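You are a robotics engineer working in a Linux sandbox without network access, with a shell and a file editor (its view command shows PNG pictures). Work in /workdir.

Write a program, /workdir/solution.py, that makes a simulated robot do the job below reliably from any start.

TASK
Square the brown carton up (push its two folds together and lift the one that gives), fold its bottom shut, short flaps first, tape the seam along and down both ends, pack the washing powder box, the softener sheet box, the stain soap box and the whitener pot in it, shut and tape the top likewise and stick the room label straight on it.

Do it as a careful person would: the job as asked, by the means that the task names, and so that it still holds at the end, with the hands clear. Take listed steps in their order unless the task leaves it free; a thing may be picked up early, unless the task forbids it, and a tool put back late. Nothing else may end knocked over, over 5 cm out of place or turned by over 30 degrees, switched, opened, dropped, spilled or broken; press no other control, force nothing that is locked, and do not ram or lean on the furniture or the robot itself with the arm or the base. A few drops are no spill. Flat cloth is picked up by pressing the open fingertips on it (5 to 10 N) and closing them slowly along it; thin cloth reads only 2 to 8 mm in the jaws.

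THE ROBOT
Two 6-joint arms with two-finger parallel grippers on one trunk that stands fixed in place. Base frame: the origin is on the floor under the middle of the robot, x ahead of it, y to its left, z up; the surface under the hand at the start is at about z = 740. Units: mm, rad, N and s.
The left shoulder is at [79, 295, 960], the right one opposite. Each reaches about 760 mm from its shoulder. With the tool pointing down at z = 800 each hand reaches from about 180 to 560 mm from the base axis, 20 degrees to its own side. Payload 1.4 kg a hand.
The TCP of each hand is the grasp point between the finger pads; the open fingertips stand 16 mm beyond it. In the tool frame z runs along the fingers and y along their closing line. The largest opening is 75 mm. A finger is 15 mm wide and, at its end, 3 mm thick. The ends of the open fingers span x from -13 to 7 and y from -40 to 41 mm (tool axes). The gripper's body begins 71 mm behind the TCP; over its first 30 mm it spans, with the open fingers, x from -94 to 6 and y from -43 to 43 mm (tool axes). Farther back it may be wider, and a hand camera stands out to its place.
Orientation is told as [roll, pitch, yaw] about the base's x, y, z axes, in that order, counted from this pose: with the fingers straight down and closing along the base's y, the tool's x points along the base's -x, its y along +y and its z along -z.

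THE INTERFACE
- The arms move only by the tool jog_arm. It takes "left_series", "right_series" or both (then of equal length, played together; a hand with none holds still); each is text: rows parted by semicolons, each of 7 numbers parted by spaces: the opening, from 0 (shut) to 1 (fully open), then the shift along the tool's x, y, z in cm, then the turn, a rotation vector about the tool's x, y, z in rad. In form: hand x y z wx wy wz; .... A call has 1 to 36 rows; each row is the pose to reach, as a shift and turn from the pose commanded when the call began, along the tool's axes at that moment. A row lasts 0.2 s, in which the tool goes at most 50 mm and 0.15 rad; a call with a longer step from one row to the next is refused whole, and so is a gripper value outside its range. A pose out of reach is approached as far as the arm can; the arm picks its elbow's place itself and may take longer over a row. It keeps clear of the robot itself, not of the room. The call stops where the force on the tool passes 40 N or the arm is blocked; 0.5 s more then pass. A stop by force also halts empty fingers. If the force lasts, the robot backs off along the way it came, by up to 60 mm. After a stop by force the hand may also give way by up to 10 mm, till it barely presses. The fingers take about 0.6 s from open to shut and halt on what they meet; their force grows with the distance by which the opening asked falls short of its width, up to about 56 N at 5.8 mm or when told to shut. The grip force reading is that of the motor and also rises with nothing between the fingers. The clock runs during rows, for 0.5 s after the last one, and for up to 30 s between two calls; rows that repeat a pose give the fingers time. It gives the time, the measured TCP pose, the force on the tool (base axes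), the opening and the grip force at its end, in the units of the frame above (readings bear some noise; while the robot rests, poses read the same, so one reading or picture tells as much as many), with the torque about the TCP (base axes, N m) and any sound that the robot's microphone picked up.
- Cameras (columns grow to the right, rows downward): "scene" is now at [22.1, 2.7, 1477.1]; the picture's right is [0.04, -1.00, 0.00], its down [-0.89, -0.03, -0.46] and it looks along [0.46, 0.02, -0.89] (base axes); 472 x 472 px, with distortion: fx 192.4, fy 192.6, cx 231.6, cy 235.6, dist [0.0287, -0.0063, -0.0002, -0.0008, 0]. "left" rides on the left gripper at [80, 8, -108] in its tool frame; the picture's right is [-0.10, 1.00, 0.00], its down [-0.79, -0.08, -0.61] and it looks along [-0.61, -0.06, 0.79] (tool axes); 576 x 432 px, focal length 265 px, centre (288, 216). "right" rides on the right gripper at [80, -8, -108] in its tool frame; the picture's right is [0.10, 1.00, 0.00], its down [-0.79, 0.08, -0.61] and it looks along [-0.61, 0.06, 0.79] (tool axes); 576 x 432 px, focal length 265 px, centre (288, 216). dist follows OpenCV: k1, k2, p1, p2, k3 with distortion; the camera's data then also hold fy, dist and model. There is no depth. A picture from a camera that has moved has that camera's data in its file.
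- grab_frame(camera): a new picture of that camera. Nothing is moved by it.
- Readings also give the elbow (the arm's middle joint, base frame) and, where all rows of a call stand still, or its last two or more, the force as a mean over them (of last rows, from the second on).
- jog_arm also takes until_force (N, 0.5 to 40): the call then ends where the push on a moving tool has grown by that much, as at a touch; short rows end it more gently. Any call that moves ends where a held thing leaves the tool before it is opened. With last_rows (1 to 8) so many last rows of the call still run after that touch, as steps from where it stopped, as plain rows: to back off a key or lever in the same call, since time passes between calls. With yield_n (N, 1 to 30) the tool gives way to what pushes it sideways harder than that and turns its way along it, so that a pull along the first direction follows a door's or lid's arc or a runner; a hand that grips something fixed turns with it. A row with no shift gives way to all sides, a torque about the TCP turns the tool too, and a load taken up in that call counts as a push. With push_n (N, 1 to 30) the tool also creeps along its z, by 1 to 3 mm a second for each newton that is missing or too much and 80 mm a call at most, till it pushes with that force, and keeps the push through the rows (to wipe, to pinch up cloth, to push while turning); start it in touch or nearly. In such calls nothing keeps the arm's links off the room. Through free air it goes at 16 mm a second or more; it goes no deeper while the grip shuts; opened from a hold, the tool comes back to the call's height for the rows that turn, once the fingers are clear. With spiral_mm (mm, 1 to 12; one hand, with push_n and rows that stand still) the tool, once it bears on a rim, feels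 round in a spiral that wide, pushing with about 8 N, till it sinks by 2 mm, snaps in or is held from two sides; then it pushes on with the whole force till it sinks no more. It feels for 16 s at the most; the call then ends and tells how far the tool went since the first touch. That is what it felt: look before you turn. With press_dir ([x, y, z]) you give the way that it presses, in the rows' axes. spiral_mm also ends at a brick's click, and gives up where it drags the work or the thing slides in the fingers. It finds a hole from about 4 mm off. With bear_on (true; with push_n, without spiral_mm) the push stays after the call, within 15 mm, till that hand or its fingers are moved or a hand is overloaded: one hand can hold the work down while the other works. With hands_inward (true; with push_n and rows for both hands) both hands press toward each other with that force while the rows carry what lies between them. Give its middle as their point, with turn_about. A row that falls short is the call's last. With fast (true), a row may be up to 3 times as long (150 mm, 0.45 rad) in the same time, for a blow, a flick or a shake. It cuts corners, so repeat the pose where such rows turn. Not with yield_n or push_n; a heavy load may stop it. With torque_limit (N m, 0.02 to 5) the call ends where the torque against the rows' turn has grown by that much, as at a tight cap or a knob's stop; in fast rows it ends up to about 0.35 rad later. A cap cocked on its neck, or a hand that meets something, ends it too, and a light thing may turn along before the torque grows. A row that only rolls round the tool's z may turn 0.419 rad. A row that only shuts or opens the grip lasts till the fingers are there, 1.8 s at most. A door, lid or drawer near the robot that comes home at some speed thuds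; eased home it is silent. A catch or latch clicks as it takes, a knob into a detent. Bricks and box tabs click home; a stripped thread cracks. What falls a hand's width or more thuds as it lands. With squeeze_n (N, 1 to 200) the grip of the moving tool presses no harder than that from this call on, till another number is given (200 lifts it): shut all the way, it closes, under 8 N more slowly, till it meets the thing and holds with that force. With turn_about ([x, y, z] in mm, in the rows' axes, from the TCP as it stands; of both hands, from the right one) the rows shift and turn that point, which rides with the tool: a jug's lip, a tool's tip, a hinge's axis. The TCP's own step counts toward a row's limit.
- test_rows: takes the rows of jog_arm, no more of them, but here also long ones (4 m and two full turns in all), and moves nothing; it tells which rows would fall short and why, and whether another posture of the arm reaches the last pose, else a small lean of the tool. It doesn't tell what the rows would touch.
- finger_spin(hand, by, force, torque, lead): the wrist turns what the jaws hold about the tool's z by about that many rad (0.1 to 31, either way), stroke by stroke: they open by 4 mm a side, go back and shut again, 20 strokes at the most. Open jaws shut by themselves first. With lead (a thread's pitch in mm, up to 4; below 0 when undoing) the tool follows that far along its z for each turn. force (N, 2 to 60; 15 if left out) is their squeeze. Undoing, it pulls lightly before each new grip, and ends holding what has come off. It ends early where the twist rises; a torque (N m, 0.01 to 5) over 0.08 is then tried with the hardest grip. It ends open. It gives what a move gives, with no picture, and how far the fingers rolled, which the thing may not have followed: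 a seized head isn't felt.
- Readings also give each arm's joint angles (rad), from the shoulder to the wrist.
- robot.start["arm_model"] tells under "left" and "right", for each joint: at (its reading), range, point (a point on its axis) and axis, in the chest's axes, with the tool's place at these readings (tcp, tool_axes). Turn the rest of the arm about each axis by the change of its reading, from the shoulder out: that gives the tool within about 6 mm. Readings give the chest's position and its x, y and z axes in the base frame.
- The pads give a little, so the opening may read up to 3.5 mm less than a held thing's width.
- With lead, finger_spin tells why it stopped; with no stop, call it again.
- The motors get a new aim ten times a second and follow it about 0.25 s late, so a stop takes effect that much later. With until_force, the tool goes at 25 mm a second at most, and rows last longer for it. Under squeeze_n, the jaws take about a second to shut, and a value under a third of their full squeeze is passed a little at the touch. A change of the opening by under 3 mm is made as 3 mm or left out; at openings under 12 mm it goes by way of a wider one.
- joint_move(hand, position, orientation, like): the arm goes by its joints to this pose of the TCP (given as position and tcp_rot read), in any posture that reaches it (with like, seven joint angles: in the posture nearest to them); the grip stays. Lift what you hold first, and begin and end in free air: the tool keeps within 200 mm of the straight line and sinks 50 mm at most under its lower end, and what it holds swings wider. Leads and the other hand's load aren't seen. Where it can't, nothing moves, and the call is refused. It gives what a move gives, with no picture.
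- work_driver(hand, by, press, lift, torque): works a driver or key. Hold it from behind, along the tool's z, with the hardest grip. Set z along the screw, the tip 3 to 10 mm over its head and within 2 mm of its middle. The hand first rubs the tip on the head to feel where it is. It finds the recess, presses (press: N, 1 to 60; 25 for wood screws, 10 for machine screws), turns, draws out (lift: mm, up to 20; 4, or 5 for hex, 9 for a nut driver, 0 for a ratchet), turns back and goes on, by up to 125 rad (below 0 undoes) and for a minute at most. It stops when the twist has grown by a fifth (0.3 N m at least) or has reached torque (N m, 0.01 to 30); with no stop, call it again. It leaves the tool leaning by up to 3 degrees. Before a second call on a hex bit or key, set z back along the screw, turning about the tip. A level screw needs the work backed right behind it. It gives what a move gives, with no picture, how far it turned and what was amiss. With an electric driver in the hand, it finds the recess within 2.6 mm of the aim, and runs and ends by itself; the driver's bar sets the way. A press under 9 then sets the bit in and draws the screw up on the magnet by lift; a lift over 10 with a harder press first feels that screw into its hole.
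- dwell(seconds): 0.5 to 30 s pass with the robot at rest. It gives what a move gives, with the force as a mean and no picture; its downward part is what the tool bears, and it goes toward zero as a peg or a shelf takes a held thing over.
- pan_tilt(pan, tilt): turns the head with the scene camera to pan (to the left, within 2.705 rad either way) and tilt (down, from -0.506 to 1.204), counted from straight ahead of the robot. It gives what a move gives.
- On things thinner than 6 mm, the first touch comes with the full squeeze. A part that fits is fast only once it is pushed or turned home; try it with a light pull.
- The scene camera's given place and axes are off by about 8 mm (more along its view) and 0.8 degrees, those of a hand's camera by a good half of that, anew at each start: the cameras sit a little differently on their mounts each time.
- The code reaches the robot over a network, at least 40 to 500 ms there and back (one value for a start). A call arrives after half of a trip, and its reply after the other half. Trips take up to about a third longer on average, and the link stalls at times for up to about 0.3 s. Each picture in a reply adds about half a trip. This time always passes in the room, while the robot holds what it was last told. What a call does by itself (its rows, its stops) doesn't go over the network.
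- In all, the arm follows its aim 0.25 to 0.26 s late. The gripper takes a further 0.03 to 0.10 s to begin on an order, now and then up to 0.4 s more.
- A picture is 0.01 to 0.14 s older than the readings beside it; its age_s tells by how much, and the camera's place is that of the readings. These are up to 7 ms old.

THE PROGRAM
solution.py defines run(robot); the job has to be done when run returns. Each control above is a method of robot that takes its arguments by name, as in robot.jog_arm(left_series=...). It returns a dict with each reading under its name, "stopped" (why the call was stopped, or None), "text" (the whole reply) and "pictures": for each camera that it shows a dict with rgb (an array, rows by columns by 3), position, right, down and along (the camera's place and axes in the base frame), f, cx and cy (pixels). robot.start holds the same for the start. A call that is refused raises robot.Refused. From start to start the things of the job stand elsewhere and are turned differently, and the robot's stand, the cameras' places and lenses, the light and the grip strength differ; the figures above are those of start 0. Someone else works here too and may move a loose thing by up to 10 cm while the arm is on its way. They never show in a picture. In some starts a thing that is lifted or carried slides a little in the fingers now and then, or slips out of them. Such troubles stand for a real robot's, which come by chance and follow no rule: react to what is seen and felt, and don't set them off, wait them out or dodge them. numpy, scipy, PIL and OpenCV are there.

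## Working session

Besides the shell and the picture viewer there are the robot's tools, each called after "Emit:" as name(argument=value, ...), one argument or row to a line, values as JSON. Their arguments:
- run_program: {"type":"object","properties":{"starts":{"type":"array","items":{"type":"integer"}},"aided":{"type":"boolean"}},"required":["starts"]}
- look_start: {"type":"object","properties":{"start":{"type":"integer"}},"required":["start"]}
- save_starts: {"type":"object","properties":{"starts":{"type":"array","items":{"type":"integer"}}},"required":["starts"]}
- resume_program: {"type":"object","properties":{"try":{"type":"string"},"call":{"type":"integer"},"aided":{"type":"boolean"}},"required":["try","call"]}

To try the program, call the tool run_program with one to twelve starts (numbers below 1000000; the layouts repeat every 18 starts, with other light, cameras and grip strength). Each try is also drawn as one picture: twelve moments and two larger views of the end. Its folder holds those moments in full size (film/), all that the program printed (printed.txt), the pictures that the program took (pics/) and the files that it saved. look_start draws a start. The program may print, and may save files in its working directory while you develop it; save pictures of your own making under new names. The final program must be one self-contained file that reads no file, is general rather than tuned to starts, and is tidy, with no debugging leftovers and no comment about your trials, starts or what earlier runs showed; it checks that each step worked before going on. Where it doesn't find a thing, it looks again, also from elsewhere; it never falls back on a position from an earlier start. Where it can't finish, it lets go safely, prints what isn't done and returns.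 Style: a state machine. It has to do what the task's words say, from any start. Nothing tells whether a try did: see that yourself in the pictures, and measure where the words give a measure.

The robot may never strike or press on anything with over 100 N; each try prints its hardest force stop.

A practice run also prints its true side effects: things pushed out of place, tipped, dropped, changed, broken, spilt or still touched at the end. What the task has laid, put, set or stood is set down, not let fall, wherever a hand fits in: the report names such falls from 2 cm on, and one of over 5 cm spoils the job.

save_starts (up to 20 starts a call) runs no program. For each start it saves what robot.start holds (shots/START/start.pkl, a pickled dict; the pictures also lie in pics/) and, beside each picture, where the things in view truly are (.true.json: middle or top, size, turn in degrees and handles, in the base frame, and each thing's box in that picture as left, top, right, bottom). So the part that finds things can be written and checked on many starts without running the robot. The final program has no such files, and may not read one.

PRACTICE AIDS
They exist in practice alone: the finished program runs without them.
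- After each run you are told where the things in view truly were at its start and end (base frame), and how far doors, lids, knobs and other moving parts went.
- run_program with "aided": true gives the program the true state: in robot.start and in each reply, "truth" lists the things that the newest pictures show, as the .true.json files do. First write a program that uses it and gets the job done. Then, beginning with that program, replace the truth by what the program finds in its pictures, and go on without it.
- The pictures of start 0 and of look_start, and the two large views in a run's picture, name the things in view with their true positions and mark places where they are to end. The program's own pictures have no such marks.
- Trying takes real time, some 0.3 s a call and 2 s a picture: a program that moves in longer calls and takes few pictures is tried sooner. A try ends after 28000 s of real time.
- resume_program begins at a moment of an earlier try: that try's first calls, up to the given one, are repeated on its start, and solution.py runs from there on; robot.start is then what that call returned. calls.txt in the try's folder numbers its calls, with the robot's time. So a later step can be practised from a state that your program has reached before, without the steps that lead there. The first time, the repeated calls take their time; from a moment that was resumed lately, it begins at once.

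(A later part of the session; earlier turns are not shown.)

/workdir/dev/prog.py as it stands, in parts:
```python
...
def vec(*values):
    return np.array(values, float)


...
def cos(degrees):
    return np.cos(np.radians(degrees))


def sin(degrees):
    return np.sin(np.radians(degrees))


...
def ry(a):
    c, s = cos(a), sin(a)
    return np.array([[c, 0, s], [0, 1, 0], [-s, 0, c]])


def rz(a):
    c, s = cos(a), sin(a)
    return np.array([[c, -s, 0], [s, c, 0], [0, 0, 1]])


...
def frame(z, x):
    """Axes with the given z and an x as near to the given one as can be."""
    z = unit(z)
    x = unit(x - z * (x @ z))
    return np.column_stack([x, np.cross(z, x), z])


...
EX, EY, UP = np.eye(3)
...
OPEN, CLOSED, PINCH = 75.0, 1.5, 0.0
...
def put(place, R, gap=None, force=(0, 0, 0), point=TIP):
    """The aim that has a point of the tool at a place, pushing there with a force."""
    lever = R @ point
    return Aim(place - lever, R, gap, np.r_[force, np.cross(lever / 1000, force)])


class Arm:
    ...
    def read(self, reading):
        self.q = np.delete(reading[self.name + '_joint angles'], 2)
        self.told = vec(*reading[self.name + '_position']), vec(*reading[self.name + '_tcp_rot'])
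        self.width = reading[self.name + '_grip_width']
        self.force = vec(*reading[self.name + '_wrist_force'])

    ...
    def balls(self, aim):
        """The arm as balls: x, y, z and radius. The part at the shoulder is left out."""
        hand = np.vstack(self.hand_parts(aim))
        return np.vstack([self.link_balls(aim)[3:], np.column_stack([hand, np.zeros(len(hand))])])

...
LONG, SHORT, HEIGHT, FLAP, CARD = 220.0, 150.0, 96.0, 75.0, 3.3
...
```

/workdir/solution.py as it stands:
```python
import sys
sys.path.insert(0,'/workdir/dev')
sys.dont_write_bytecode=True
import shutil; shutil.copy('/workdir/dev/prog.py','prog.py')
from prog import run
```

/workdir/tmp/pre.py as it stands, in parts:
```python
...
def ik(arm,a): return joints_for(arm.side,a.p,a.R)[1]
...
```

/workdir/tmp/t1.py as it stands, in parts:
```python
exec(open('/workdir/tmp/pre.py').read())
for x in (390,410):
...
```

```bash
cd /workdir && cat src/d_job.py
```

```text
# ---------------------------------------------------------------- the job

FOLD = (LONG + SHORT) / 2 - 1
STANDING = TABLE + FLAP + HEIGHT / 2
CREASE_LEAN = {NEAR: 24, FAR: 14}
LID = HEIGHT / 2 + 4
END = LONG / 2 + 14
GUN_WEIGHT, GRIP_STIFFNESS, TAPE_PRESS = 4.0, 35.0, 8.0
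CLAMP_FORCE = 5.5
HANDLE = vec(-50, -17, 0)
DRAG_GRIP = Aim(vec(-74, -17, 3), tool(0, 8))
WORK_GRIP = Aim(HANDLE + 8 * vec(sin(15), 0, -cos(15)), frame(vec(sin(15), 0, -cos(15)), EX))
SEEN_TIPS = np.array([(4.3, -39.1, 16), (4.3, 39.1, 16)])


class Job:
    """The steps of the job. Each step checks its result and returns the step that comes next."""

    def __init__(self, robot):
        self.rig = Rig(robot)
        self.left, self.right = self.rig.left, self.rig.right
        self.flat = None
        self.carton = None
        self.busy = np.zeros((0, 2))
        self.spot = None
        self.pinched_at = 20
        self.gun_home = None
        self.gun_rest = None
        self.hold = None
        self.roller_shift, self.give = np.zeros(3), np.zeros(3)
        self.brace = None
        self.laid = None
        self.packed = []
        self.tries = Counter()

    # ------------------------------------------------------------ getting ready

    def blocks(self):
        return [LOW_THINGS] + ([self.carton.bulk()] if self.carton else [])

    def park(self, *names):
        self.rig.travel(self.blocks(), **{name: replace(self.rig.parked(name), gap=self.rig.arms[name].aim.gap)
                                          for name in names or self.rig.arms})

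    def get_ready(self):
        self.rig.call('pan_tilt', pan=0, tilt=HEAD_TILT)
        self.rig.unsure.update(self.rig.arms)
        self.park()
        view = self.rig.snap('scene')
        self.rig.whites['scene'] = view.white = table_grey([view])
        self.flat = self.find_flat(view)
        return self.calibrate

    def find_flat(self, view):
        """Where the flat carton lies: x, y and yaw."""
        def scene(x):
            return [(view, flat_faces(*x), CARD_FACE)]

        def slots(x):
            lines = grid([*range(-112, -55, 6), *range(58, 115, 6)], range(27, 44, 2), [12]) @ rz(x[2]).T
            light = view.sample(view.brightness(), view.project(lines + (x[0], x[1], TABLE))).reshape(-1, 9)
            return np.median(np.ptp(light, axis=1))

        for points in view.patches(BROWN, TABLE + 12, 35000)[:3]:
            (x, y), (a, b), angle = cv2.minAreaRect(points[:, :2].astype(np.float32))
            around = grid(range(-45, 31, 15), range(-60, 61, 15), range(-12, 13, 6))
            around += x, y, wrap(angle + 90 * (a > b), 180)
            fit = fit_outlines(scene, best_overlap(scene, around), (20, 20, 6), (8, 5, 3, 3))
            if fit.good(0.45, 14):
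                turned = np.r_[fit.x[:2], wrap(fit.x[2] + 180)]
                return turned if slots(turned) > 1.5 * slots(fit.x) else fit.x
        raise Trouble('the flat carton is not to be seen')

    def calibration_aims(self, arm, count=7):
        """Poses that show the flat carton from very different postures."""
        middle = vec(*self.flat[:2], TABLE)
        aims = [self.rig.looking(arm, middle, pointing(-arm.side * azimuth, dip, roll), distance)
                for azimuth, dip, roll, distance in grid((0, 35, 70, 100), (30, 50, 70), (-80, -40, 0, 40, 80),
                                                         (320, 400))]
        aims = [aim for aim in aims if arm.room(aim, self.rig.fixed + self.blocks()) > 30
                and PLATFORM.distance(np.linspace(aim.at(arm.camera()), middle - 70 * EX, 20)).min() > 15]
        angles = np.array([joints_for(arm.side, aim.p, aim.R)[0] for aim in aims]) * (2, 2, 2, 1, 1, 0.6)
        apart = np.linalg.norm(angles[:, None] - angles, axis=2)
        chosen = [int(apart.sum(1).argmin())]
        while len(chosen) < count:
            chosen.append(int(apart[chosen].min(0).argmax()))
        order = min(itertools.permutations(chosen), key=lambda way: apart[way[:-1], way[1:]].sum())
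        return [aims[i] for i in order]

    def calibrate(self):
        """Find the errors of the joints and the cameras from pictures of the flat carton."""
        rig, views, tips = self.rig, {}, {}
        for name, arm in rig.arms.items():
            views[name], lags = [], []
            for aim in self.calibration_aims(arm):
                rig.travel(self.blocks(), **{name: aim})
                views[name].append(rig.snap(name))
                lags.append((joints_for(arm.side, *arm.sent)[0] - arm.q) * arm.way)
            self.park(name)
            arm.friction = np.clip((np.median(lags, axis=0) * 3 + FRICTION) / 4, 0.6 * FRICTION, 1.4 * FRICTION)
            rig.whites[name], tips[name] = table_grey(views[name]), fingertips(views[name])
            for view in views[name]:
                view.white = rig.whites[name]
        above = rig.snap('scene')
        before, self.flat = self.flat, self.find_flat(above)
        if np.abs(self.flat - before).max() > 3:
            raise Trouble('the carton was moved')

        def scene(x):
            faces = flat_faces(*x[:3])
            items = [(above.nudged(x[3:9]), faces, CARD_FACE)]
            for (name, arm), own in zip(rig.arms.items(), x[9:].reshape(2, 12)):
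                items += [(rig.hand_view(arm, view, own[:6] / 1000, own[6:]), faces, CARD_FACE)
                          for view in views[name]]
            return items

        def tip_misses(x):
            misses = [views[name][0].posed(*views[name][0].mounted).nudged(own[6:]).project(SEEN_TIPS) - tips[name]
                      for name, own in zip(rig.arms, x[9:].reshape(2, 12))]
            return np.tile(np.ravel(misses), 8)

        spread = np.r_[20, 20, 5, 4, 4, 6, 8, 8, 8, ([25] * 6 + [2.5, 2.5, 4, 5, 5, 5]) * 2]
        fit = fit_outlines(scene, np.r_[self.flat, np.zeros(30)], spread, (45, 35, 25, 18, 12, 8, 5, 3, 3), tip_misses)
        if not fit.good(0.55):
            raise Trouble('the pictures of the carton do not agree')
        self.flat, rig.scene_error = fit.x[:3], fit.x[3:9]
        for arm, own in zip(rig.arms.values(), fit.x[9:].reshape(2, 12)):
            arm.offset, arm.mount = own[:6] / 1000, own[6:]
            arm.aim = replace(arm.now(), gap=arm.aim.gap)
        self.map_table(above.nudged(rig.scene_error))
        return self.place_flat

    def map_table(self, view):
        """Note where the table is taken up by other things than the carton, and where the board leans."""
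        light = cv2.GaussianBlur(np.log(view.brightness() + 0.05), (0, 0), 0.7)
        marked = np.hypot(*np.gradient(light)) > 0.045
        marked |= np.linalg.norm(cv2.GaussianBlur(view.chroma(), (0, 0), 1.2), axis=2) > 0.13
        ignored = cv2.dilate(view.paint(flat_faces(*self.flat)), np.ones((13, 13), np.uint8))
        marked &= cv2.dilate(view.hidden | ignored, np.ones((3, 3), np.uint8)) == 0
        _, labels, stats, _ = cv2.connectedComponentsWithStats(marked.astype(np.uint8))
        marked &= stats[labels, cv2.CC_STAT_AREA] > 20
        points = view.on_level(np.argwhere(marked)[:, ::-1].astype(float), TABLE)[:, :2]
        self.busy = points[(np.abs(points - (480, 0)) < (320, 550)).all(1)]
        ahead = self.busy[(self.busy[:, 0] > 480) & (np.abs(self.busy[:, 1] + 60) < 120), 0]
        if len(ahead):
            foot = vec(np.percentile(ahead, 2), -60, TABLE)
            self.rig.fixed = [PLATFORM, MAST, Block(foot + ry(40) @ vec(40, 0, 160), ry(40), vec(40, 270, 170))]

    def free_place(self, wish, leeway, areas):
        """The place nearest to the wish around which these areas (least x and y, greatest x and y) are bare."""
        def cost(place):
            off = self.busy - place
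            return norm(place - wish) + sum(np.maximum(0, np.c_[off - area[:2], area[2:] - off].min(1)).sum()
                                            for area in np.array(areas))
        return min(grid(*(np.arange(-way, way + 1, 10) for way in leeway)) + wish, key=cost)

    # ------------------------------------------------------------ squaring the carton

    def place_flat(self):
        """Slide the flat carton under two fingertips to where there is room to open it."""
        goal = self.free_place(vec(400, -60), (10, 90), [(-135, -200, 135, 200), (-45, -275, 40, 235)])
        self.spot = vec(*self.free_place(vec(400, -35), (20, 40), [(-135, -100, 135, 100)]), TABLE)
        for _ in range(10):
            x, y, yaw = self.flat
            if np.abs(goal - (x, y)).max() < 12 and abs(yaw) < 3:
                return self.open_carton
            turn, start = float(np.clip(-yaw, -28, 28)), vec(x, y, TABLE)
            ahead = float(np.clip((400 - x) / 2, -35, 55))

            def tips(t, height, press=0):
                aims = {}
                for name, arm in self.rig.arms.items():
                    first = start + rz(-turn / 2) @ vec(ahead, arm.side * 100, 0)
                    last = vec(*goal, TABLE) + rz(turn / 2) @ vec(ahead, arm.side * 100, 0)
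                    force = press * (0.5 * (t > 0) * unit(last - first) - UP)
                    R = tool(0, -10, turn * (t - 0.5) - arm.side * 10)
                    aims[name] = put(first + (last - first) * t + UP * height, R, CLOSED, force)
                return aims

            self.rig.travel(self.blocks(), **tips(0, 100))
            self.rig.move(**tips(0, 25))
            self.rig.move(rows=3, **tips(0, 11, 6))
            self.rig.move(pace=15, rows=2, hold=2, **tips(1, 11, 6))
            self.rig.move(rows=2, hold=0, **tips(1, 14))
            self.rig.move(rows=3, hold=0, **tips(1, 100))
            self.stand_back()
            self.flat = self.find_flat(self.rig.snap('scene'))
        raise Trouble('the flat carton does not slide')

    def stand_back(self, *names):
        """Take hands out of the view from above."""
        goals = {}
        for name in names or self.rig.arms:
            arm = self.rig.arms[name]
            goals[name] = Aim(vec(370, self.spot[1] + arm.side * 290, 960), tool(0, -15, -10 * arm.side))
        self.rig.travel(self.blocks(), **goals)

    def open_carton(self):
        """Push the two folds together, lift the left one and bring it up until the tube stands on a short wall.

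        The right fold rests a little above the table. It gives most easily to a fingertip's edge at its middle,
        so one right finger stands on the table and holds the other at that height.
        """
        rig, Y = self.rig, rz(self.flat[2])
        side, middle = Y[:, 1], vec(*self.flat[:2], TABLE)
        jaws, tilt = ((17, 23), (14, 23), (CLOSED, 5), (21, 23))[self.tries['opening'] % 4]
        self.tries['opening'] += 1

        def at(y, z, x=-20):
            return middle + Y @ vec(x, y, z)

        def lifter(out, height, force=(0, 0, 0)):
            return put(at(FOLD + out - height ** 2 / 440, height), Y @ tool(-30), 40, force, finger(40))

        def pusher(out, height, force=(0, 0, 0)):
            return put(at(-FOLD - 3 - out, height + jaws * sin(tilt)), Y @ ry(-6) @ tool(tilt), jaws, force,
                       finger(jaws))

        def tips():
            return [arm.now().at(finger(arm.width)) for arm in (self.left, self.right)]

        def outs():
            return (tips()[0] - middle) @ side - FOLD, (middle - tips()[1]) @ side - FOLD - 3

        def squeeze(push, height):
            flex = 0.3 * (push - 7)
            rig.move(rows=2, left=lifter(left_out - flex, height, push * (UP * (height - 20) / 370 - side)),
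                     right=pusher(right_out - flex, floor, push * (side - 0.1 * UP)))
            if sum(outs()) < left_out + right_out - 20 - 2 * flex:
                raise Trouble('a finger slipped over its fold')

        def raised(corner, push, shift=0.0, lift=0.0, lean=5.0):
            foot = at(-FOLD - 4 + shift + lift * cos(corner), lift)
            top = at(-FOLD + SHORT + shift + LONG * cos(corner), 2 + LONG * sin(corner), -20 * ramp(corner, 90, 45))
            grip = top - (2 + 14 * ramp(corner, 45, 95)) * (side * cos(corner) + UP * sin(corner))
            along, k, early = unit(foot - top), ramp(corner, 18, 90), ramp(corner, 40, 18)
            wide, narrow = 40 + 26 * ramp(corner, 45, 80), CLOSED + (jaws - CLOSED) * early
            lean += (tilt - 5) * early
            return dict(left=put(grip + 2 * side * ramp(corner, 45, 95), Y @ ry(-25 * k) @ tool(-30), wide,
                                 push * along, finger(wide)),
                        right=put(foot + UP * narrow * sin(lean), Y @ ry(-6 - 4 * k) @ tool(lean), narrow,
                                  -push * (along @ side) * side + (2 if lift else -2) * UP, finger(narrow)))

        rig.travel(self.blocks(), left=lifter(20, 100), right=pusher(20, 100))
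        rig.move(left=lifter(14, 25), right=pusher(16, 25))
        rig.move(rows=3, left=lifter(12, 0, -3 * UP), right=pusher(14, 0, -3 * UP))
        floor = tips()[1][2] - TABLE - jaws * sin(tilt)
        if max(floor, tips()[0][2] - TABLE) > 5:
            raise Trouble('a finger did not get down to the table')
        for _ in range(2):
            left_out, right_out = outs()
            slack = max(0, left_out + right_out + 6) / 2
            rig.move(rows=4, left=lifter(left_out - slack, 0, -7 * side - 2.5 * UP),
                     right=pusher(right_out - slack, 0, 7 * side - 2.5 * UP))
        left_out, right_out = outs()
        if left_out + right_out < -30:
            raise Trouble('a finger slipped over its fold')
        for push, height in ((10, 14), (14, 26), (21, 30)):
            squeeze(push, height)
        while push < 30 and max(norm(arm.force) for arm in rig.arms.values()) < (27 if tilt > 5 else 33):
            push, height = push + 3, height + 1.5
            squeeze(push, height)
        squeeze(push - 4, 48)
        squeeze(16, 62)
        middle = middle + side * (left_out - right_out) / 2
        for corner, push in ((20, 12), (25, 8), (35, 6), (45, 4)):
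            rig.move(rows=3, **raised(corner, push))
        if not 320 < norm(np.subtract(*tips())) < 359 + left_out + right_out:
            for height in (110, 70, 30, 6):
                rig.move(rows=3, left=lifter(height ** 2 / 1100, height, -4 * side))
            raise Trouble('the fold did not give')
        rig.move(rows=3, **raised(56, 3))
        rig.move(rows=3, **raised(64, 1))
        rig.move(rows=3, **raised(66, 1, -5, 26, 12))
        if tips()[1][2] < TABLE + floor + 13:
            rig.move(rows=2, **raised(66, 0, -5, 38, 12))
        shift = self.spot[1] + 135 - middle[1]
        for station in ((72, 1, shift / 2, 26, 25), (80, 1, shift, 26, 35), (89, 1, shift, 24, 45),
                        (97, 1, shift, 22, 50)):
            rig.move(rows=3, pace=20, hold=0, **raised(*station))

        top = at(-FOLD + SHORT + shift + LONG * cos(97) - 50, 3 + LONG * sin(97), 0)
        rig.move(rows=4, left=put(top, Y @ ry(-25) @ tool(-20), 66, -7 * UP, finger(66, -1)))
        rig.move(rows=3, right=[self.right.aim.shifted(-40 * side + 15 * UP).slack(),
                                self.right.aim.shifted(-100 * side + 130 * UP).slack()])
        self.carton = Carton(at(-FOLD + SHORT / 2 + shift + LONG / 2 * cos(99), 2 + LONG / 2 * sin(99), 0),
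                             Y @ ry(-90), 99)
        return self.stand_up

    def see_carton(self, views, prior, spread=(25, 25, 10, 0.01), around=((0, 0, 0, 0),), also=None):
        """The carton that fits the pictures best among those that differ from the prior in x, y, yaw and corner."""
        def shape(x):
            return replace(prior, centre=prior.centre + vec(x[0], x[1], 0), R=rz(x[2]) @ prior.R,
                           corner=prior.corner + x[3])

        def scene(x):
            return [(view, shape(x).faces(), BROWN) for view in views]

        fit = fit_outlines(scene, best_overlap(scene, np.array(around, float)), spread, (10, 7, 5, 3, 3))
        return shape(fit.x), fit

    def flap_pinch(self, carton, gap, back=0.0, tilt=0.0):
        """The right hand's slanting hold on the upper far flap."""
        up = vec(sin(tilt), 0, cos(tilt))
        R = carton.R @ frame(EY * sin(55) - up * cos(55), -EY * cos(55) - up * sin(55))
        place = carton.flap_point(FAR, -47 * sin(0.7 * tilt), 47 * cos(0.7 * tilt), self.pinched_at)
        return put(place + carton.R @ up * back, R, gap, point=vec(0, 0, 10))

    def take_upper_flap(self, tube):
        """Pinch the flap that points at the robot from the top of the carton, which stands on an end."""
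        rig, self.pinched_at = self.rig, 20
        rig.travel([LOW_THINGS] + tube.panels(), right=self.flap_pinch(tube, 60, 75, 22))
        rig.move(pace=15, right=self.flap_pinch(tube, 60, 0, 22))
        rig.move(rows=5, right=self.flap_pinch(tube, PINCH, 0, 22))
        if self.right.width < 1.6:
            raise Trouble('the right hand missed the flap')

    def swing_up(self, tube, hanging):
        """Turn the carton by a quarter turn, so that the flap in the right hand points up."""
        way = []
        for t in np.linspace(0, 1, 13)[1:]:
            centre = tube.centre + (hanging.centre - tube.centre) * t + UP * 40 * sin(180 * t) ** 0.6
            R = rz(tube.yaw * (1 - t) + hanging.yaw * t) @ ry(90 * t - 90)
            way.append(self.flap_pinch(Carton(centre, R, tube.corner + (hanging.corner - tube.corner) * t), PINCH, 0,
                                       22 - 14 * ramp(t, 0, 0.35)))
        self.rig.move(right=way)
        self.carton = hanging

    def let_go_of_flap(self):
        hold = replace(self.right.now(), gap=30)
        self.rig.move(rows=3, right=hold)
        self.rig.move(hold=0, right=hold.shifted(-75 * hold.R[:, 2]))

    def stand_up(self):
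        """Take the tube by a short bottom flap and turn it so that its bottom is up."""
        tube, _ = self.see_carton([self.rig.snap('scene')], self.carton, (8, 12, 4, 5),
                                  grid([0], range(-40, 41, 10), [0], range(-10, 16, 5)))
        self.carton = tube
        self.take_upper_flap(tube)
        top = self.left.aim.slack()
        self.rig.move(rows=3, hold=0, left=[top.shifted(by) for by in (8 * UP, vec(0, 25, 40), vec(0, 200, 40))])
        self.swing_up(tube, Carton(vec(self.spot[0] - 20, self.spot[1], STANDING + 35), LEVEL, 60))
        return self.square_up

    def square_up(self):
        """Bend the hanging tube far past square with a finger inside, so that it springs back to square."""
        rig, tube = self.rig, self.carton
        seen, _ = self.see_carton([rig.snap('scene')], tube, (10, 20, 4, 15),
                                  grid([0], range(-60, 61, 15), [0], (-12, 0, 12, 24)))
        self.pinched_at += (tube.flap_point(FAR, 0, 0) - seen.flap_point(FAR, 0, 0))[1]

        def bent(corner):
            return replace(tube, corner=corner)

        def inside(corner, inward, up=22):
            return put(bent(corner).flap_point(LEFT, inward, up, -60), pointing(-70, 52, 60), CLOSED)

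        rig.move(pace=20, right=self.flap_pinch(tube, PINCH, 0, 8))
        rig.travel(self.blocks(), left=inside(60, 55, 115))
        rig.move(rows=3, hold=0, left=inside(60, 55))
        corners = (60, 75, 90, 105, 120, 135, 145, 153)
        rig.move(pace=20, left=[inside(c, 9) for c in corners],
                 right=[self.flap_pinch(bent(c), PINCH, 0, 8) for c in corners])
        rig.wait(3)
        corners = (140, 120, 100, 88)
        rig.move(pace=25, left=[inside(c, 9 + 40 * ramp(c, 120, 88)) for c in corners],
                 right=[self.flap_pinch(bent(c), PINCH, 0, 8) for c in corners])
        rig.move(left=[inside(88, 49, 115), inside(88, -130, 115)], hold=0)
        self.carton = Carton(self.spot + UP * (STANDING - TABLE), LEVEL)
        rig.move(pace=20, right=[self.flap_pinch(self.carton, PINCH, 0, 8).shifted(25 * UP),
                                 self.flap_pinch(self.carton, PINCH, 0, 0)])
        self.carton, fit = self.see_carton([rig.snap('scene')], self.carton, (15, 25, 5, 15),
                                           grid([0], (-15, 0, 15), [0], (-15, 0, 15)))
        return self.fold_short_flaps

    # ------------------------------------------------------------ folding flaps

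    def over_flap(self, index, inward, up, gap, lean, tilt=6, force=0):
        """One finger at a point over a short flap, the other one towards the outside of the wall."""
        carton, side = self.carton, 1 if index == NEAR else -1
        R = carton.R @ ry(-lean) @ rx(-side * tilt) @ tool(0, 0, -90 * side)
        return put(carton.flap_point(index, inward, up, (42 - 0.5 * max(0, tilt - 6)) * side), R, gap,
                   force * carton.flap_push(index, inward, up), finger(gap))

    def crease(self, index):
        """The end of the fold of a short flap: the jaws squeeze it towards its wall, so that it stays level."""
        return [self.over_flap(index, inward, up, gap, CREASE_LEAN[index], 6, force) for inward, up, gap, force in
                ((53, 0, OPEN, 4), (51, -18, OPEN, 5), (46, -35, OPEN, 5), (36, -36, 55, 3), (27, -36, 40, 1),
                 (20, -36, 28, 0))]

    @staticmethod
    def resisting(arm, way):
        """Aims that keep a hand where it is against the other hand's level push along a way."""
        place = arm.now().at(TIP)
        return [put(place, arm.aim.R, arm.aim.gap, -aim.load[:3] * (1, 1, 0)) for aim in way]

    def fold_short_flaps(self):
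        """Fold the near flap while the right hand holds the far one, then the far one while the left hand holds."""
        rig, carton = self.rig, self.carton
        hold = self.right.aim.slack()
        rig.travel([LOW_THINGS] + carton.panels(), left=self.over_flap(NEAR, -35, 62, OPEN, 35))
        way = [self.over_flap(NEAR, inward, up, OPEN, lean, 6, force) for inward, up, lean, force in
               ((-8, 58, 35, 0), (8, 57, 33, 2), (20, 54, 31, 3), (32, 47, 29, 4), (43, 34, 27, 4), (50, 17, 25, 4))]
        way += self.crease(NEAR)
        rig.follow(left=way, right=self.resisting(self.right, way), repeats=1)
        rig.wait(1)
        rig.move(rows=3, right=replace(hold, gap=30))
        rig.move(right=[self.flap_pinch(carton, 30).shifted(-75 * hold.R[:, 2]),
                        self.over_flap(FAR, -30, 92, 14, 15, 48), self.over_flap(FAR, -28, 58, 14, 15, 35)])
        way = [self.over_flap(FAR, *station) for station in
               ((-12, 58, 14, 15, 35, 0), (5, 57, 14, 15, 33, 2), (20, 54, 14, 15, 30, 3), (32, 47, 14, 15, 25, 4),
                (43, 34, 14, 15, 18, 4), (50, 17, 45, 15, 11, 4))]
        way += self.crease(FAR)
        rig.follow(right=way, left=self.resisting(self.left, way), repeats=1)
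        rig.wait(3)
        ends = dict(left=NEAR, right=FAR)
        rig.move(rows=4, **{name: self.over_flap(index, 46, -35, OPEN, CREASE_LEAN[index])
                            for name, index in ends.items()})
        rig.move(pace=25, hold=0, **{name: [self.over_flap(index, 53, 25, OPEN, CREASE_LEAN[index]),
                                            self.over_flap(index, 70, 95, OPEN, CREASE_LEAN[index] + 3, 42)]
                                     for name, index in ends.items()})
        self.carton = replace(carton, upper=(88, 88, 0, 0))
        self.stand_back()
        self.carton, fit = self.see_carton([rig.snap('scene')], self.carton, (20, 20, 10, 8))
        return self.fold_long_flaps

    def fold_long_flaps(self):
        """Push both long flaps shut with a fingertip each."""
        rig, carton = self.rig, self.carton

        def tips(*stations):
            return {name: [put(carton.flap_point(index, inward, up),
                               pointing(carton.yaw / 2 - 75 * rig.arms[name].side, 18 + 12 * ramp(inward, 0, 50)),
                               CLOSED, force * carton.flap_push(index, inward, up)) for inward, up, force in stations]
                    for name, index in (('left', LEFT), ('right', RIGHT))}

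        rig.travel(self.blocks(), **{name: way[0] for name, way in tips((-35, 62, 0)).items()})
        rig.follow(**tips((-12, 58, 0), (0, 58, 1), (12, 56, 2), (24, 51, 4), (36, 41, 5), (45, 30, 5), (51, 16, 5),
                          (53, 4, 5)), repeats=1)
        rig.wait(3)
        rig.move(hold=0, **tips((40, 42, 0), (-20, 90, 0)))
        self.carton = replace(carton, upper=(90, 90, 52, 52))
        self.stand_back()
        self.carton, fit = self.see_carton([rig.snap('scene')], self.carton, (20, 20, 10, 4))
        return self.take_gun
```

```bash
cd /workdir && cat tmp/pre.py | head -30; cat dev/build.py; sed -n '/^class Carton/,$p' src/b_see.py; grep -n "^LONG\|^FLAP\|^CARD\|^NEAR" src/*.py
```

```text
import os,sys; os.environ['DRY']='1'; sys.dont_write_bytecode=True; sys.path.insert(0,'/workdir/dev')
from prog import *
import pickle
st=pickle.load(open('/workdir/shots/0/start.pkl','rb'))
class R_: start=st
job=Job(R_()); r=job.right; l=job.left; rig=job.rig
BOARD=Block(vec(550,-60,740)+ry(40)@vec(40,0,160),ry(40),vec(40,270,170))
def ik(arm,a): return joints_for(arm.side,a.p,a.R)[1]
def clr(arm,a,blocks):
    B=arm.balls(a); return min((b.distance(B[:,:3])-B[:,3]).min() for b in blocks)
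"""build.py [final | STOP_AT] [exp]: writes solution.py"""
import sys,glob
src=''.join(open(f).read() for f in sorted(glob.glob('/workdir/src/[a-y]_*.py')))
args=sys.argv[1:]; exp=open('/workdir/dev/exp.py').read() if 'exp' in args else ''
arg=([a for a in args if a!='exp']+[''])[0]
if arg=='final': out=src+open('/workdir/src/z_run.py').read()
else:
    open('/workdir/dev/prog.py','w').write(src+open('/workdir/dev/harness.py').read().replace('@STOP@',arg)+exp)
    out="import sys\nsys.path.insert(0,'/workdir/dev')\nsys.dont_write_bytecode=True\nimport shutil; shutil.copy('/workdir/dev/prog.py','prog.py')\nfrom prog import run\n"
open('/workdir/solution.py','w').write(out)
class Carton:
    """The opened carton: x runs along its long walls, z along the tube, and the flaps count from straight."""
    centre: np.ndarray
    R: np.ndarray
    corner: float = 90.0
    upper: tuple = (0, 0, 0, 0)
    lower: tuple = (0, 0, 0, 0)

    @property
    def yaw(self):
        return heading(self.R[:, 1]) - 90

    def at(self, x, y, z):
        return self.centre + self.R @ vec(x, y, z)

    def wall(self, index):
        """The middle of a wall, its outward normal and its half length along it, in the carton's axes."""
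        along = vec(sin(self.corner), cos(self.corner), 0)
        sign = 1 if index in (FAR, LEFT) else -1
        if index in (NEAR, FAR):
            return sign * along * LONG / 2, sign * EX, EY * SHORT / 2
        return sign * EY * SHORT / 2, sign * np.cross(UP, along), along * LONG / 2

    def faces(self):
        faces = []
        for index in range(4):
            middle, normal, half = self.wall(index)
            rise = UP * HEIGHT / 2
            middle = middle + normal * CARD / 2
            faces.append(np.array([middle - half - rise, middle + half - rise, middle + half + rise,
                                   middle - half + rise]))
            for sign, angle in ((1, self.upper[index]), (-1, self.lower[index])):
                hinge = middle + sign * (rise + UP * CARD * sin(angle) * (index in (RIGHT, LEFT)))
                end = hinge + FLAP * (sign * UP * cos(angle) - normal * sin(angle))
                faces.append(np.array([hinge - half, hinge + half, end + half, end - half]))
        return placed(faces, self.centre, self.R)

    def panels(self):
        blocks = []
        for a, b, _, d in self.faces():
            R = np.column_stack([unit(b - a), unit(d - a), unit(np.cross(b - a, d - a))])
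            blocks.append(Block((b + d) / 2, R, vec(norm(b - a) / 2, norm(d - a) / 2, 1)))
        return blocks

    def bulk(self):
        points = (np.vstack(self.faces()) - self.centre) @ self.R
        low, high = points.min(0), points.max(0)
        return Block(self.centre + self.R @ (low + high) / 2, self.R, (high - low) / 2)

    def flap_point(self, index, inward, up, along=0):
        """A point given from the middle of an upper flap's hinge; along counts to the left or ahead."""
        middle, normal, half = self.wall(index)
        return self.at(*(middle - normal * (inward + CARD / 2) + UP * (HEIGHT / 2 + up) + unit(half) * along))

    def flap_push(self, index, inward, up):
        """The direction that turns an upper flap shut at that point."""
        return self.R @ unit(-self.wall(index)[1] * up - UP * inward)

src/b_see.py:7:CARD_FACE = 'lit card'
src/b_see.py:231:LONG, SHORT, HEIGHT, FLAP, CARD = 220.0, 150.0, 96.0, 75.0, 3.3
src/b_see.py:232:NEAR, FAR, RIGHT, LEFT = range(4)
```

```bash
cd /workdir && cat > tmp/s1.py <<'E'
exec(open('/workdir/tmp/pre.py').read())
def cl(arm,centre,yaw,dip,back,gap=OPEN,out=0):
    side=rz(yaw)@EY*arm.side
    R=rz(yaw)@ry(-back)@frame(vec(0,-arm.side*cos(dip),-sin(dip)),UP)
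    return put(centre+side*(SHORT/2+6+out),R,gap)
backs=range(-60,241,15)
print('             ',' '.join('%4d'%b for b in backs))
for c in ((400,-50,864),(400,-35,920),(400,-35,853)):
  print(c)
  for dip in (8,14,20,26,32):
    for arm in (l,r):
        print(dip,arm.name[0],'ik     ',' '.join('%4d'%(100*ik(arm,cl(arm,vec(*c),0,dip,b))) for b in backs))
    print(dip,'  low z  ',' '.join('%4d'%((lambda B:(B[:,2]-B[:,3]).min())(l.balls(cl(l,vec(*c),0,dip,b)))-740) for b in backs))
E
python tmp/s1.py
```

```text
               -60  -45  -30  -15    0   15   30   45   60   75   90  105  120  135  150  165  180  195  210  225  240
(400, -50, 864)
8 l ik       -52  -87 -100  -77  -56  -36  -18   -1   15    5   -5  -16  -26  -37  -47  -57  -66  -72  -77  -77  -70
8 r ik        -2   14   13   12   11   10    8    7    6    5   -8  -51  -87 -116 -140 -159 -140 -122 -105  -88  -71
8   low z     42   36   32   34   43   34   32   36   42   49   61   58   40   17    2   -4   -3    0   10   29   54
14 l ik       -74  -65  -53  -41  -29  -16   -3    9   22    4  -11  -28  -43  -57  -71  -83  -95 -107 -118 -129 -141
14 r ik        -4   17   24   22   21   20   18   17   16   15  -15  -53  -85 -112 -135 -155 -148 -130 -114  -97  -80
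14   low z     46   43   41   45   53   45   41   43   46   51   61   56   34    9   -7  -16  -14  -11    0   17   14
20 l ik       -15  -23  -23  -19  -12   -4    4   14   25    2  -18  -38  -56  -72  -86 -100 -113 -126 -140 -164 -143
20 r ik        -9   14   34   33   31   30   29   27   26   18  -22  -58  -89 -114 -135 -153 -151 -136 -120 -105  -89
20   low z     51   52   51   56   65   56   51   52   51   54   61   54   29    2  -16  -26  -25  -22   -8    0   10
26 l ik         7   -2   -6   -6   -3    2    9   18   27    0  -25  -47  -67  -83  -97 -110 -123 -135 -171 -154 -133
26 r ik       -15   10   37   43   42   40   39   38   37   10  -30  -65  -94 -117 -136 -152 -154 -140 -126 -112  -97
26   low z     56   60   62   68   77   68   62   60   56   56   61   52   25   -3  -24  -34  -34  -30  -20  -11    9
32 l ik         5    7    2    0    2    5   11   19   28   -3  -32  -56  -76  -92 -106 -117 -129 -140 -168 -152 -133
32 r ik       -21    5   33   53   52   51   50   50   49    3  -38  -73 -100 -121 -138 -152 -156 -144 -132 -120 -105
32   low z     61   67   73   80   90   80   73   67   61   59   61   50   21   -8  -30  -41  -40  -42  -36  -21    5
(400, -35, 920)
8 l ik       -72 -104  -86  -65  -47  -29  -13    2   18   22    9   -2  -15  -27  -39  -51  -61  -70  -77  -81  -76
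8 r ik        -3   11   10   10   10   10   10    9    9    9    7  -23  -53  -80 -105 -128 -171 -150 -130 -110  -90
8   low z     98   92   88   90   99   90   88   92   98  105  117  114   96   73   58   51   52   55   66   85  105
14 l ik       -40  -41  -36  -28  -19   -8    2   13   25   23    4  -14  -32  -49  -65  -80  -94 -109 -123 -139 -162
14 r ik       -10   13   21   21   20   20   20   20   20   19    2  -31  -61  -88 -112 -133 -168 -149 -131 -113  -95
14   low z    102   99   97  101  109  101   97   99  102  107  117  112   90   65   48   39   41   44   56   69   70
20 l ik         2   -7   -9   -8   -3    2   10   19   28   22   -1  -24  -45  -64  -81  -97 -112 -128 -144 -158 -136
20 r ik       -17    7   31   31   31   31   31   30   30   30   -4  -38  -69  -95 -117 -137 -166 -150 -133 -117 -100
20   low z    107  108  107  112  121  112  107  108  107  110  117  110   85   58   39   29   30   33   47   57   72
26 l ik         2    8    3    2    4    8   14   21   30   21   -7  -33  -57  -76  -94 -109 -123 -137 -168 -151 -130
26 r ik       -24    1   28   41   41   41   42   42   42   30  -10  -46  -76 -101 -122 -140 -155 -150 -136 -121 -106
26   low z    112  116  118  124  133  124  118  116  112  112  117  108   81   52   31   21   21   25   35   47   69
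32 l ik       -13   15   10    8    8   11   16   22   30   20  -13  -42  -67  -87 -103 -117 -130 -143 -164 -149 -131
32 r ik       -31   -4   23   45   45   45   45   46   46   26  -16  -54  -84 -108 -127 -142 -156 -152 -139 -127 -112
32   low z    117  123  129  136  146  136  129  123  117  115  117  106   77   47   25   14   14   12   19   36   64
(400, -35, 853)
8 l ik       -72 -104  -86  -65  -47  -29  -13    2   15    3   -8  -21  -33  -45  -56  -67  -78  -86  -93  -96  -92
8 r ik        11   11   10   10   10   10   10    9    9    9  -11  -41  -69  -94 -118 -140 -160 -139 -119  -99  -79
8   low z     31   25   21   23   32   23   21   25   31   38   50   47   29    6   -8  -15  -14  -11    0   18   38
14 l ik       -40  -41  -36  -28  -19   -8    2   13   21    2  -15  -33  -49  -64  -79  -93 -106 -120 -133 -148 -153
14 r ik         4   21   21   21   20   20   20   20   20   15  -18  -49  -76 -101 -123 -143 -159 -140 -122 -104  -84
14   low z     35   32   30   34   42   34   30   32   35   40   50   45   23   -1  -18  -27  -25  -22  -10    2    3
20 l ik         2   -7   -9   -8   -3    2   10   19   23    0  -23  -43  -61  -78  -93 -108 -121 -136 -151 -151 -128
20 r ik        -2   24   31   31   31   31   31   30   30    9  -25  -56  -83 -107 -127 -145 -159 -142 -126 -109  -91
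20   low z     40   41   40   45   54   45   40   41   40   43   50   43   18   -8  -27  -37  -36  -33  -19   -9    5
26 l ik        17    8    3    2    4    8   14   21   24   -4  -30  -53  -72  -89 -103 -117 -130 -143 -163 -145 -124
26 r ik        -9   18   41   41   41   41   42   42   42    2  -33  -64  -91 -112 -130 -146 -161 -145 -131 -116  -99
26   low z     45   49   51   57   66   57   51   49   45   45   50   41   14  -14  -35  -45  -45  -41  -31  -19    2
32 l ik         2   15   10    8    8   11   16   22   25   -7  -37  -61  -81  -97 -111 -123 -135 -146 -161 -146 -127
32 r ik       -16   12   42   45   45   45   45   46   39   -3  -41  -73  -97 -117 -133 -147 -160 -149 -136 -123 -107
32   low z     50   56   62   69   79   69   62   56   50   48   50   39   10  -19  -41  -52  -52  -54  -47  -30   -2
```

```bash
cd /workdir && grep EXP runs/091_start4/printed.txt; sed -n '/def tip_over/,$p' runs/091_start4/prog.py | tail -32; cat dev/harness.py
```

```text
    while step and step.__name__ != STOP_AT:
        Dev.loud |= step.__name__ == os.environ.get('FROM')
        log('==', Dev.n, step.__name__, 'clock %.0f' % Dev.clock); marks.append('%s@%d' % (step.__name__, Dev.n))
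        try: step = job.advance(step) if hasattr(job, 'advance') else step()
        except Trouble as t: print('TROUBLE', Dev.n, step.__name__, t, carton_text()); log('TROUBLE', t); break
        if step and Dev.reply and not DRY:
            f = 'ck_%03d_%s' % (Dev.n, step.__name__); np.savetxt(f + '.sig', signature(Dev.reply))
            pickle.dump((step.__name__, Dev.n, {k: v for k, v in vars(job).items() if k not in ('rig', 'left', 'right', 'brace')}, {k: v for k, v in vars(job.rig).items() if k != 'robot'}), open(f + '.pkl', 'wb'))
    if not DRY: pickle.dump(Dev.data, open('data.pkl', 'wb'))
    print(' '.join(marks), 'end@%d' % Dev.n, 'clock %.0f real %.0f' % (Dev.clock, time.time() - t0), carton_text())

def tip_over(self):
    rig=self.rig; self.park('right')
    def true():
        f=T('brown carton'); R=rz(f['yaw']+180); return vec(*f['centre'])-76.6*R[:,1], wrap(f['yaw']+180)
    def clamp(centre,yaw,out,force,gaps,dip,back):
        aims={}
        for (name,arm),gap in zip(rig.arms.items(),gaps):
            side=rz(yaw)@EY*arm.side
            R=rz(yaw)@ry(-back)@frame(vec(0,-arm.side*cos(dip),-sin(dip)),UP)
            aims[name]=put(centre+side*(SHORT/2+6+out),R,gap,-force*side)
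        return aims
    first=True
    for force,gaps,dip,back in ((5.5,(CLOSED,CLOSED),42,62),(8,(CLOSED,CLOSED),42,62),(5.5,(CLOSED,CLOSED),20,62),(8,(OPEN,OPEN),20,62),(8,(OPEN,OPEN),20,20)):
        rig.snap('scene'); c,yaw=true(); log('EXP',force,gaps,dip,back,c,yaw); k=(gaps,dip,back)
        if first: rig.travel(self.blocks(),**clamp(c+70*UP,yaw,60,0,*k)); first=False
        rig.move(hold=0,**clamp(c,yaw,25,0,*k))
        rig.follow(1,**{n:[a] for n,a in clamp(c,yaw,10,0,*k).items()})
        for z,f in ((0,2),(0,force),(10,force),(20,force),(32,force),(32,force),(10,force),(-3,force)):
            rig.track(rows=3,pressing=True,**clamp(c+z*UP,yaw,0,f,*k)); log('     f',ints(pushed(self.left,TIP)),ints(pushed(self.right,TIP)))
        rig.move(rows=4,hold=0,**clamp(c,yaw,25,0,*k))
Job.tip_over=tip_over

# ================================================================ practice harness
import glob, os, pickle, sys, time, traceback
np.set_printoptions(precision=1, suppress=True, linewidth=220)
DRY = bool(os.environ.get('DRY'))
STOP_AT = os.environ.get('STOP_AT') or '@STOP@'
LOG = None
def log(*a):
    print(*a, file=LOG, flush=True)
class Dev:
    loud = not os.environ.get('FROM')
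    n = 0; truth = []; pics = 0; job = None; clock = 0; reply = None; step = ''; data = []
def T(name):
    for t in Dev.truth:
        if t['name'] in (name, 'brown carton ' + name): return t
def carton_text():
    o = []; head = ''
    for t in Dev.truth:
        n = t['name']
        if n.startswith('brown carton ') and 'now' in t:
            k = ''.join(w[0] if w != 'bottom' else 'B' for w in n.split()[2:]); v = t['now']
            if k == 'bw': k, v = 'lw', 180 - v
            if k == 'rw': k = 'lw'
            if abs(v) > 2.5 and not any(x.startswith(k + '=') for x in o): o.append('%s=%d' % (k, v))
    f, b, l, r = T('brown carton'), T('back wall'), T('left wall'), T('right wall')
    if f and b: head = 'mid(%d,%d,%d)' % tuple((vec(*f['centre']) + vec(*b['centre'])) / 2)
    elif l and r: head = 'mid(%d,%d,%d)' % tuple((vec(*l['centre']) + vec(*r['centre'])) / 2)
    else: head = ' '.join('%s(%d,%d,%d)' % (k, *t['centre']) for k, t in zip('FBLR', (f, b, l, r)) if t)
    if f: head += ' y%d t%d' % (f['yaw'], f['tilt'])
    return head + ' ' + ' '.join(sorted(o))
def true_gun(model):
    t = T('red tape gun')
    if not t or 'handles' not in t: return None
    from scipy.optimize import least_squares
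    c, h = vec(*t['centre']), vec(*t['handles'][0])
    def f(w):
        R = from_rotvec(w) @ model.R
        return np.r_[c + R @ vec(-93, -17.5, 0) - h, 2 * (np.degrees(np.arccos(np.clip(R[2, 2], -1, 1))) - t['tilt']), w * 3]
    return Aim(c, from_rotvec(least_squares(f, np.zeros(3)).x) @ model.R)
def ints(v): return str(np.round(v).astype(int).tolist()).replace(' ', '')
def pushed(arm, point):
    places, axes, p, R = chain(arm.side, arm.q + arm.offset); now = Aim(p, R)
    tau = STIFFNESS * (joints_for(arm.side, *arm.sent)[0] - arm.q - arm.friction * arm.way) - (axes * np.cross(now.at(arm.weight_at) - places, arm.weight * UP)).sum(1) / 1000
    J = np.cross(axes, now.at(point) - places) / 1000; w = 1 / (STIFFNESS * arm.friction)
    return np.linalg.lstsq(np.vstack([J * w[:, None], np.eye(3) / 10]), np.r_[tau * w, 0, 0, 0], rcond=None)[0]
def gun_text():
    job = Dev.job; arm = job.right; g = arm.now().carry(job.hold); t = true_gun(g); C = job.carton; a = arm.aim.carry(job.hold)
    loc = lambda p: (p - C.centre) @ C.R - LID * UP
    s = 'G%s b%.0f roll%.0f f%s' % (ints(job.roller_now()), np.degrees(np.arctan2(-g.R[2, 0], g.R[2, 1])), -np.degrees(np.arcsin((t or g).R[2, 2])), ints(pushed(arm, job.hold.at(ROLLER)) @ C.R))
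    if t: s += ' true%s' % ints(loc(t.at(ROLLER)))
    return s
def caller():
    for f in traceback.extract_stack()[::-1]:
        if f.name in vars(Job) and f.name not in ('steer',) and not f.name.startswith('_'): return '%s:%d' % (f.name[:9], f.lineno)
_call = Rig.call
def call(self, control, **a):
    r = _call(self, control, **a); Dev.n += 1
    if 'truth' in r: Dev.truth = r['truth']
    if 'left_position' in r: Dev.reply = {k: v for k, v in r.items() if k not in ('pictures', 'truth')}; Dev.clock = r.get('clock', 0)
    extra = [l[:140] for l in r['text'].split('\n') if not l.startswith(('stops so far', 'clock', 'left_', 'right_', 'left joints', 'right joints', 'chest', 'head'))]
    if control == 'jog_arm' and not DRY: Dev.pending = True
    Dev.last = control, [h for h in self.arms if h + '_series' in a], extra
    if control != 'jog_arm' and control != 'grab_frame' and not DRY: log(Dev.n, caller(), control, a.get('camera', ''), carton_text() if control == 'dwell' else '')
    elif extra and not DRY: log('  #', Dev.n, extra)
    return r
Rig.call = call
_play = Rig.play
def play(self, steps):
    if DRY: dry_check(self, steps)
    try: _play(self, steps)
    finally:
        if not DRY:
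            for h in steps[0]:
                a = self.arms[h]; Dev.data.append((Dev.n, caller(), h, joints_for(a.side, *a.sent)[0], a.q.copy(), a.way.copy(), a.friction.copy(), a.aim.load.copy(), a.weight, a.force.copy(), len(steps)))
        if not DRY and not caller().startswith(('calibrate', 'park', 'stand_bac')):
            o = []
            for h in steps[0]:
                arm = self.arms[h]; n, a = arm.now(), arm.aim
                o.append('%s%s e%s r%.0f w%.0f F%.0f' % (h[0], np.round(n.at(TIP)).astype(int).tolist(), np.round(n.at(TIP) - a.at(TIP)).astype(int).tolist(), np.degrees(norm(to_rotvec(n.R @ a.R.T))), arm.width, norm(arm.force)))
            if Dev.job.hold is not None and 'right' in steps[0]: o[-1 if list(steps[0])[-1] == 'right' else 0] = gun_text()
            log(Dev.n, caller(), *[x.replace(', ', ',') for x in o], carton_text())
Rig.play = play
def dry_check(rig, steps):
    job = Dev.job; o = []
    for h in steps[0]:
        arm = rig.arms[h]; m = [joints_for(arm.side, s[h].p, s[h].R)[1] for s in steps]; r = [min((b.distance(B[:, :3]) - B[:, 3]).min() for b in rig.fixed) for B in (arm.balls(s[h]) for s in steps)]
        if min(m) < .06: i = int(np.argmin(m)); o.append('%s ik %.2f@%d/%d %s' % (h[0], min(m), i, len(m), np.round(joints_for(arm.side, steps[i][h].p, steps[i][h].R)[0], 2).tolist()))
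        if min(r) < 10: o.append('%s room %d' % (h[0], min(r)))
        if job.carton and os.environ.get('BOX'):
            r = [min((b.distance(B[:, :3]) - B[:, 3]).min() for b in job.carton.panels()[6:]) for B in (arm.balls(s[h]) for s in steps)]
            if min(r) < 10: o.append('%s box %d' % (h[0], min(r)))
    cur = {h: a.aim for h, a in rig.arms.items()}
    aa = min(ball_gap(*(rig.arms[h].balls({**cur, **s}[h]) for h in cur)) for s in steps[::2] + steps[-1:])
    if aa < 55: o.append('arms %d' % aa)
    if o and Dev.loud: print('   ', caller(), '; '.join(o))
_snap = Rig.snap
def snap(self, camera):
    v = _snap(self, camera)
    if not DRY:
        w = copy.copy(v); w.rgb = v.rgb.astype(np.uint8)
        pickle.dump((w, Dev.truth, {h: a.now() for h, a in self.arms.items()}, Dev.job.carton, Dev.job.hold), open('view_%03d_%s.pkl' % (Dev.n, camera), 'wb'))
    return v
Rig.snap = snap
_plan = Rig.plan
def plan(self, goals, blocks):
    r = _plan(self, goals, blocks)
    if r[0] < 0: (print if DRY else log)('    plan', caller(), list(goals), 'spare %.0f' % r[0])
    return r
Rig.plan = plan
_fit = fit_outlines
def fit_outlines(scene, guess, *a, **k):
    if DRY: return Fit(np.array(guess, float), 100, 100)
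    f = _fit(scene, guess, *a, **k); Dev.pics += 1; ims = []
    for view, faces, _ in scene(f.x)[:3]:
        im = cv2.resize(view.rgb[..., ::-1].astype(np.uint8), None, fx=2, fy=2, interpolation=cv2.INTER_CUBIC); P = view.project(np.vstack(faces)) * 2 + .5
        for q in faces: cv2.polylines(im, [np.int32((view.project(q) * 2 + .5) * 8)], True, (0, 255, 0), 1, cv2.LINE_AA, 3)
        c = np.clip((P.min(0) + P.max(0)) / 2, 0, im.shape[1::-1]); r = int(np.clip(np.ptp(P, axis=0).max() / 2 + 40, 110, 500))
        ims.append(cv2.resize(cv2.getRectSubPix(im, (2 * r, 2 * r), tuple(map(float, c))), (400, 400), interpolation=cv2.INTER_AREA))
    cv2.imwrite('fit_%03d_%02d_%s.jpg' % (Dev.n, Dev.pics, caller().split(':')[0]), np.hstack(ims))
    log('   fit', caller(), f.x[:33], f.matched, '/', f.expected, carton_text()); return f
_see = Job.see_carton
def see_carton(self, *a, **k):
    c, f = _see(self, *a, **k)
    if not DRY: log('   seen', c.centre, 'yaw %.1f corner %.1f' % (heading(c.R[:, 1]) - 90, c.corner), np.round(c.upper).tolist())
    return c, f
Job.see_carton = see_carton
def signature(r): return np.r_[r['clock'], r['left_joint angles'], r['right_joint angles']]
def run(robot):
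    global LOG
    LOG = open('log.txt', 'w'); job = Dev.job = Job(robot); name = 'get_ready'; Dev.truth = robot.start.get('truth', [])
    if robot.start.get('clock', 0) > 1:
        sig = signature(robot.start); found = []
        for f in glob.glob('/workdir/runs/*/ck_*.sig'):
            s = np.loadtxt(f); found.append((abs(s - sig)[1:].max() + abs(s - sig)[0] / 100, -os.path.getmtime(f), f))
        d, _, f = min(found); print('resume', f[14:], round(d, 3))
        name, Dev.n, state, rig = pickle.load(open(f[:-4] + '.pkl', 'rb')); rig['robot'] = robot
        job.rig.__dict__.update(rig); job.__dict__.update(state); [(a.read(robot.start), a.__dict__.setdefault('extra', np.zeros(3)), a.__dict__.setdefault('work_point', None)) for a in job.rig.arms.values()]; job.left, job.right = job.rig.left, job.rig.right
        if isinstance(job.rig.heard, list): job.rig.heard = Counter(); name = {'tape_seam': 'tape_far_end'}.get(name, name)
    step = getattr(job, name); t0 = time.time(); marks = []
    while step and step.__name__ != STOP_AT:
        Dev.loud |= step.__name__ == os.environ.get('FROM')
        log('==', Dev.n, step.__name__, 'clock %.0f' % Dev.clock); marks.append('%s@%d' % (step.__name__, Dev.n))
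        try: step = job.advance(step) if hasattr(job, 'advance') else step()
        except Trouble as t: print('TROUBLE', Dev.n, step.__name__, t, carton_text()); log('TROUBLE', t); break
        if step and Dev.reply and not DRY:
            f = 'ck_%03d_%s' % (Dev.n, step.__name__); np.savetxt(f + '.sig', signature(Dev.reply))
            pickle.dump((step.__name__, Dev.n, {k: v for k, v in vars(job).items() if k not in ('rig', 'left', 'right', 'brace')}, {k: v for k, v in vars(job.rig).items() if k != 'robot'}), open(f + '.pkl', 'wb'))
    if not DRY: pickle.dump(Dev.data, open('data.pkl', 'wb'))
    print(' '.join(marks), 'end@%d' % Dev.n, 'clock %.0f real %.0f' % (Dev.clock, time.time() - t0), carton_text())
```

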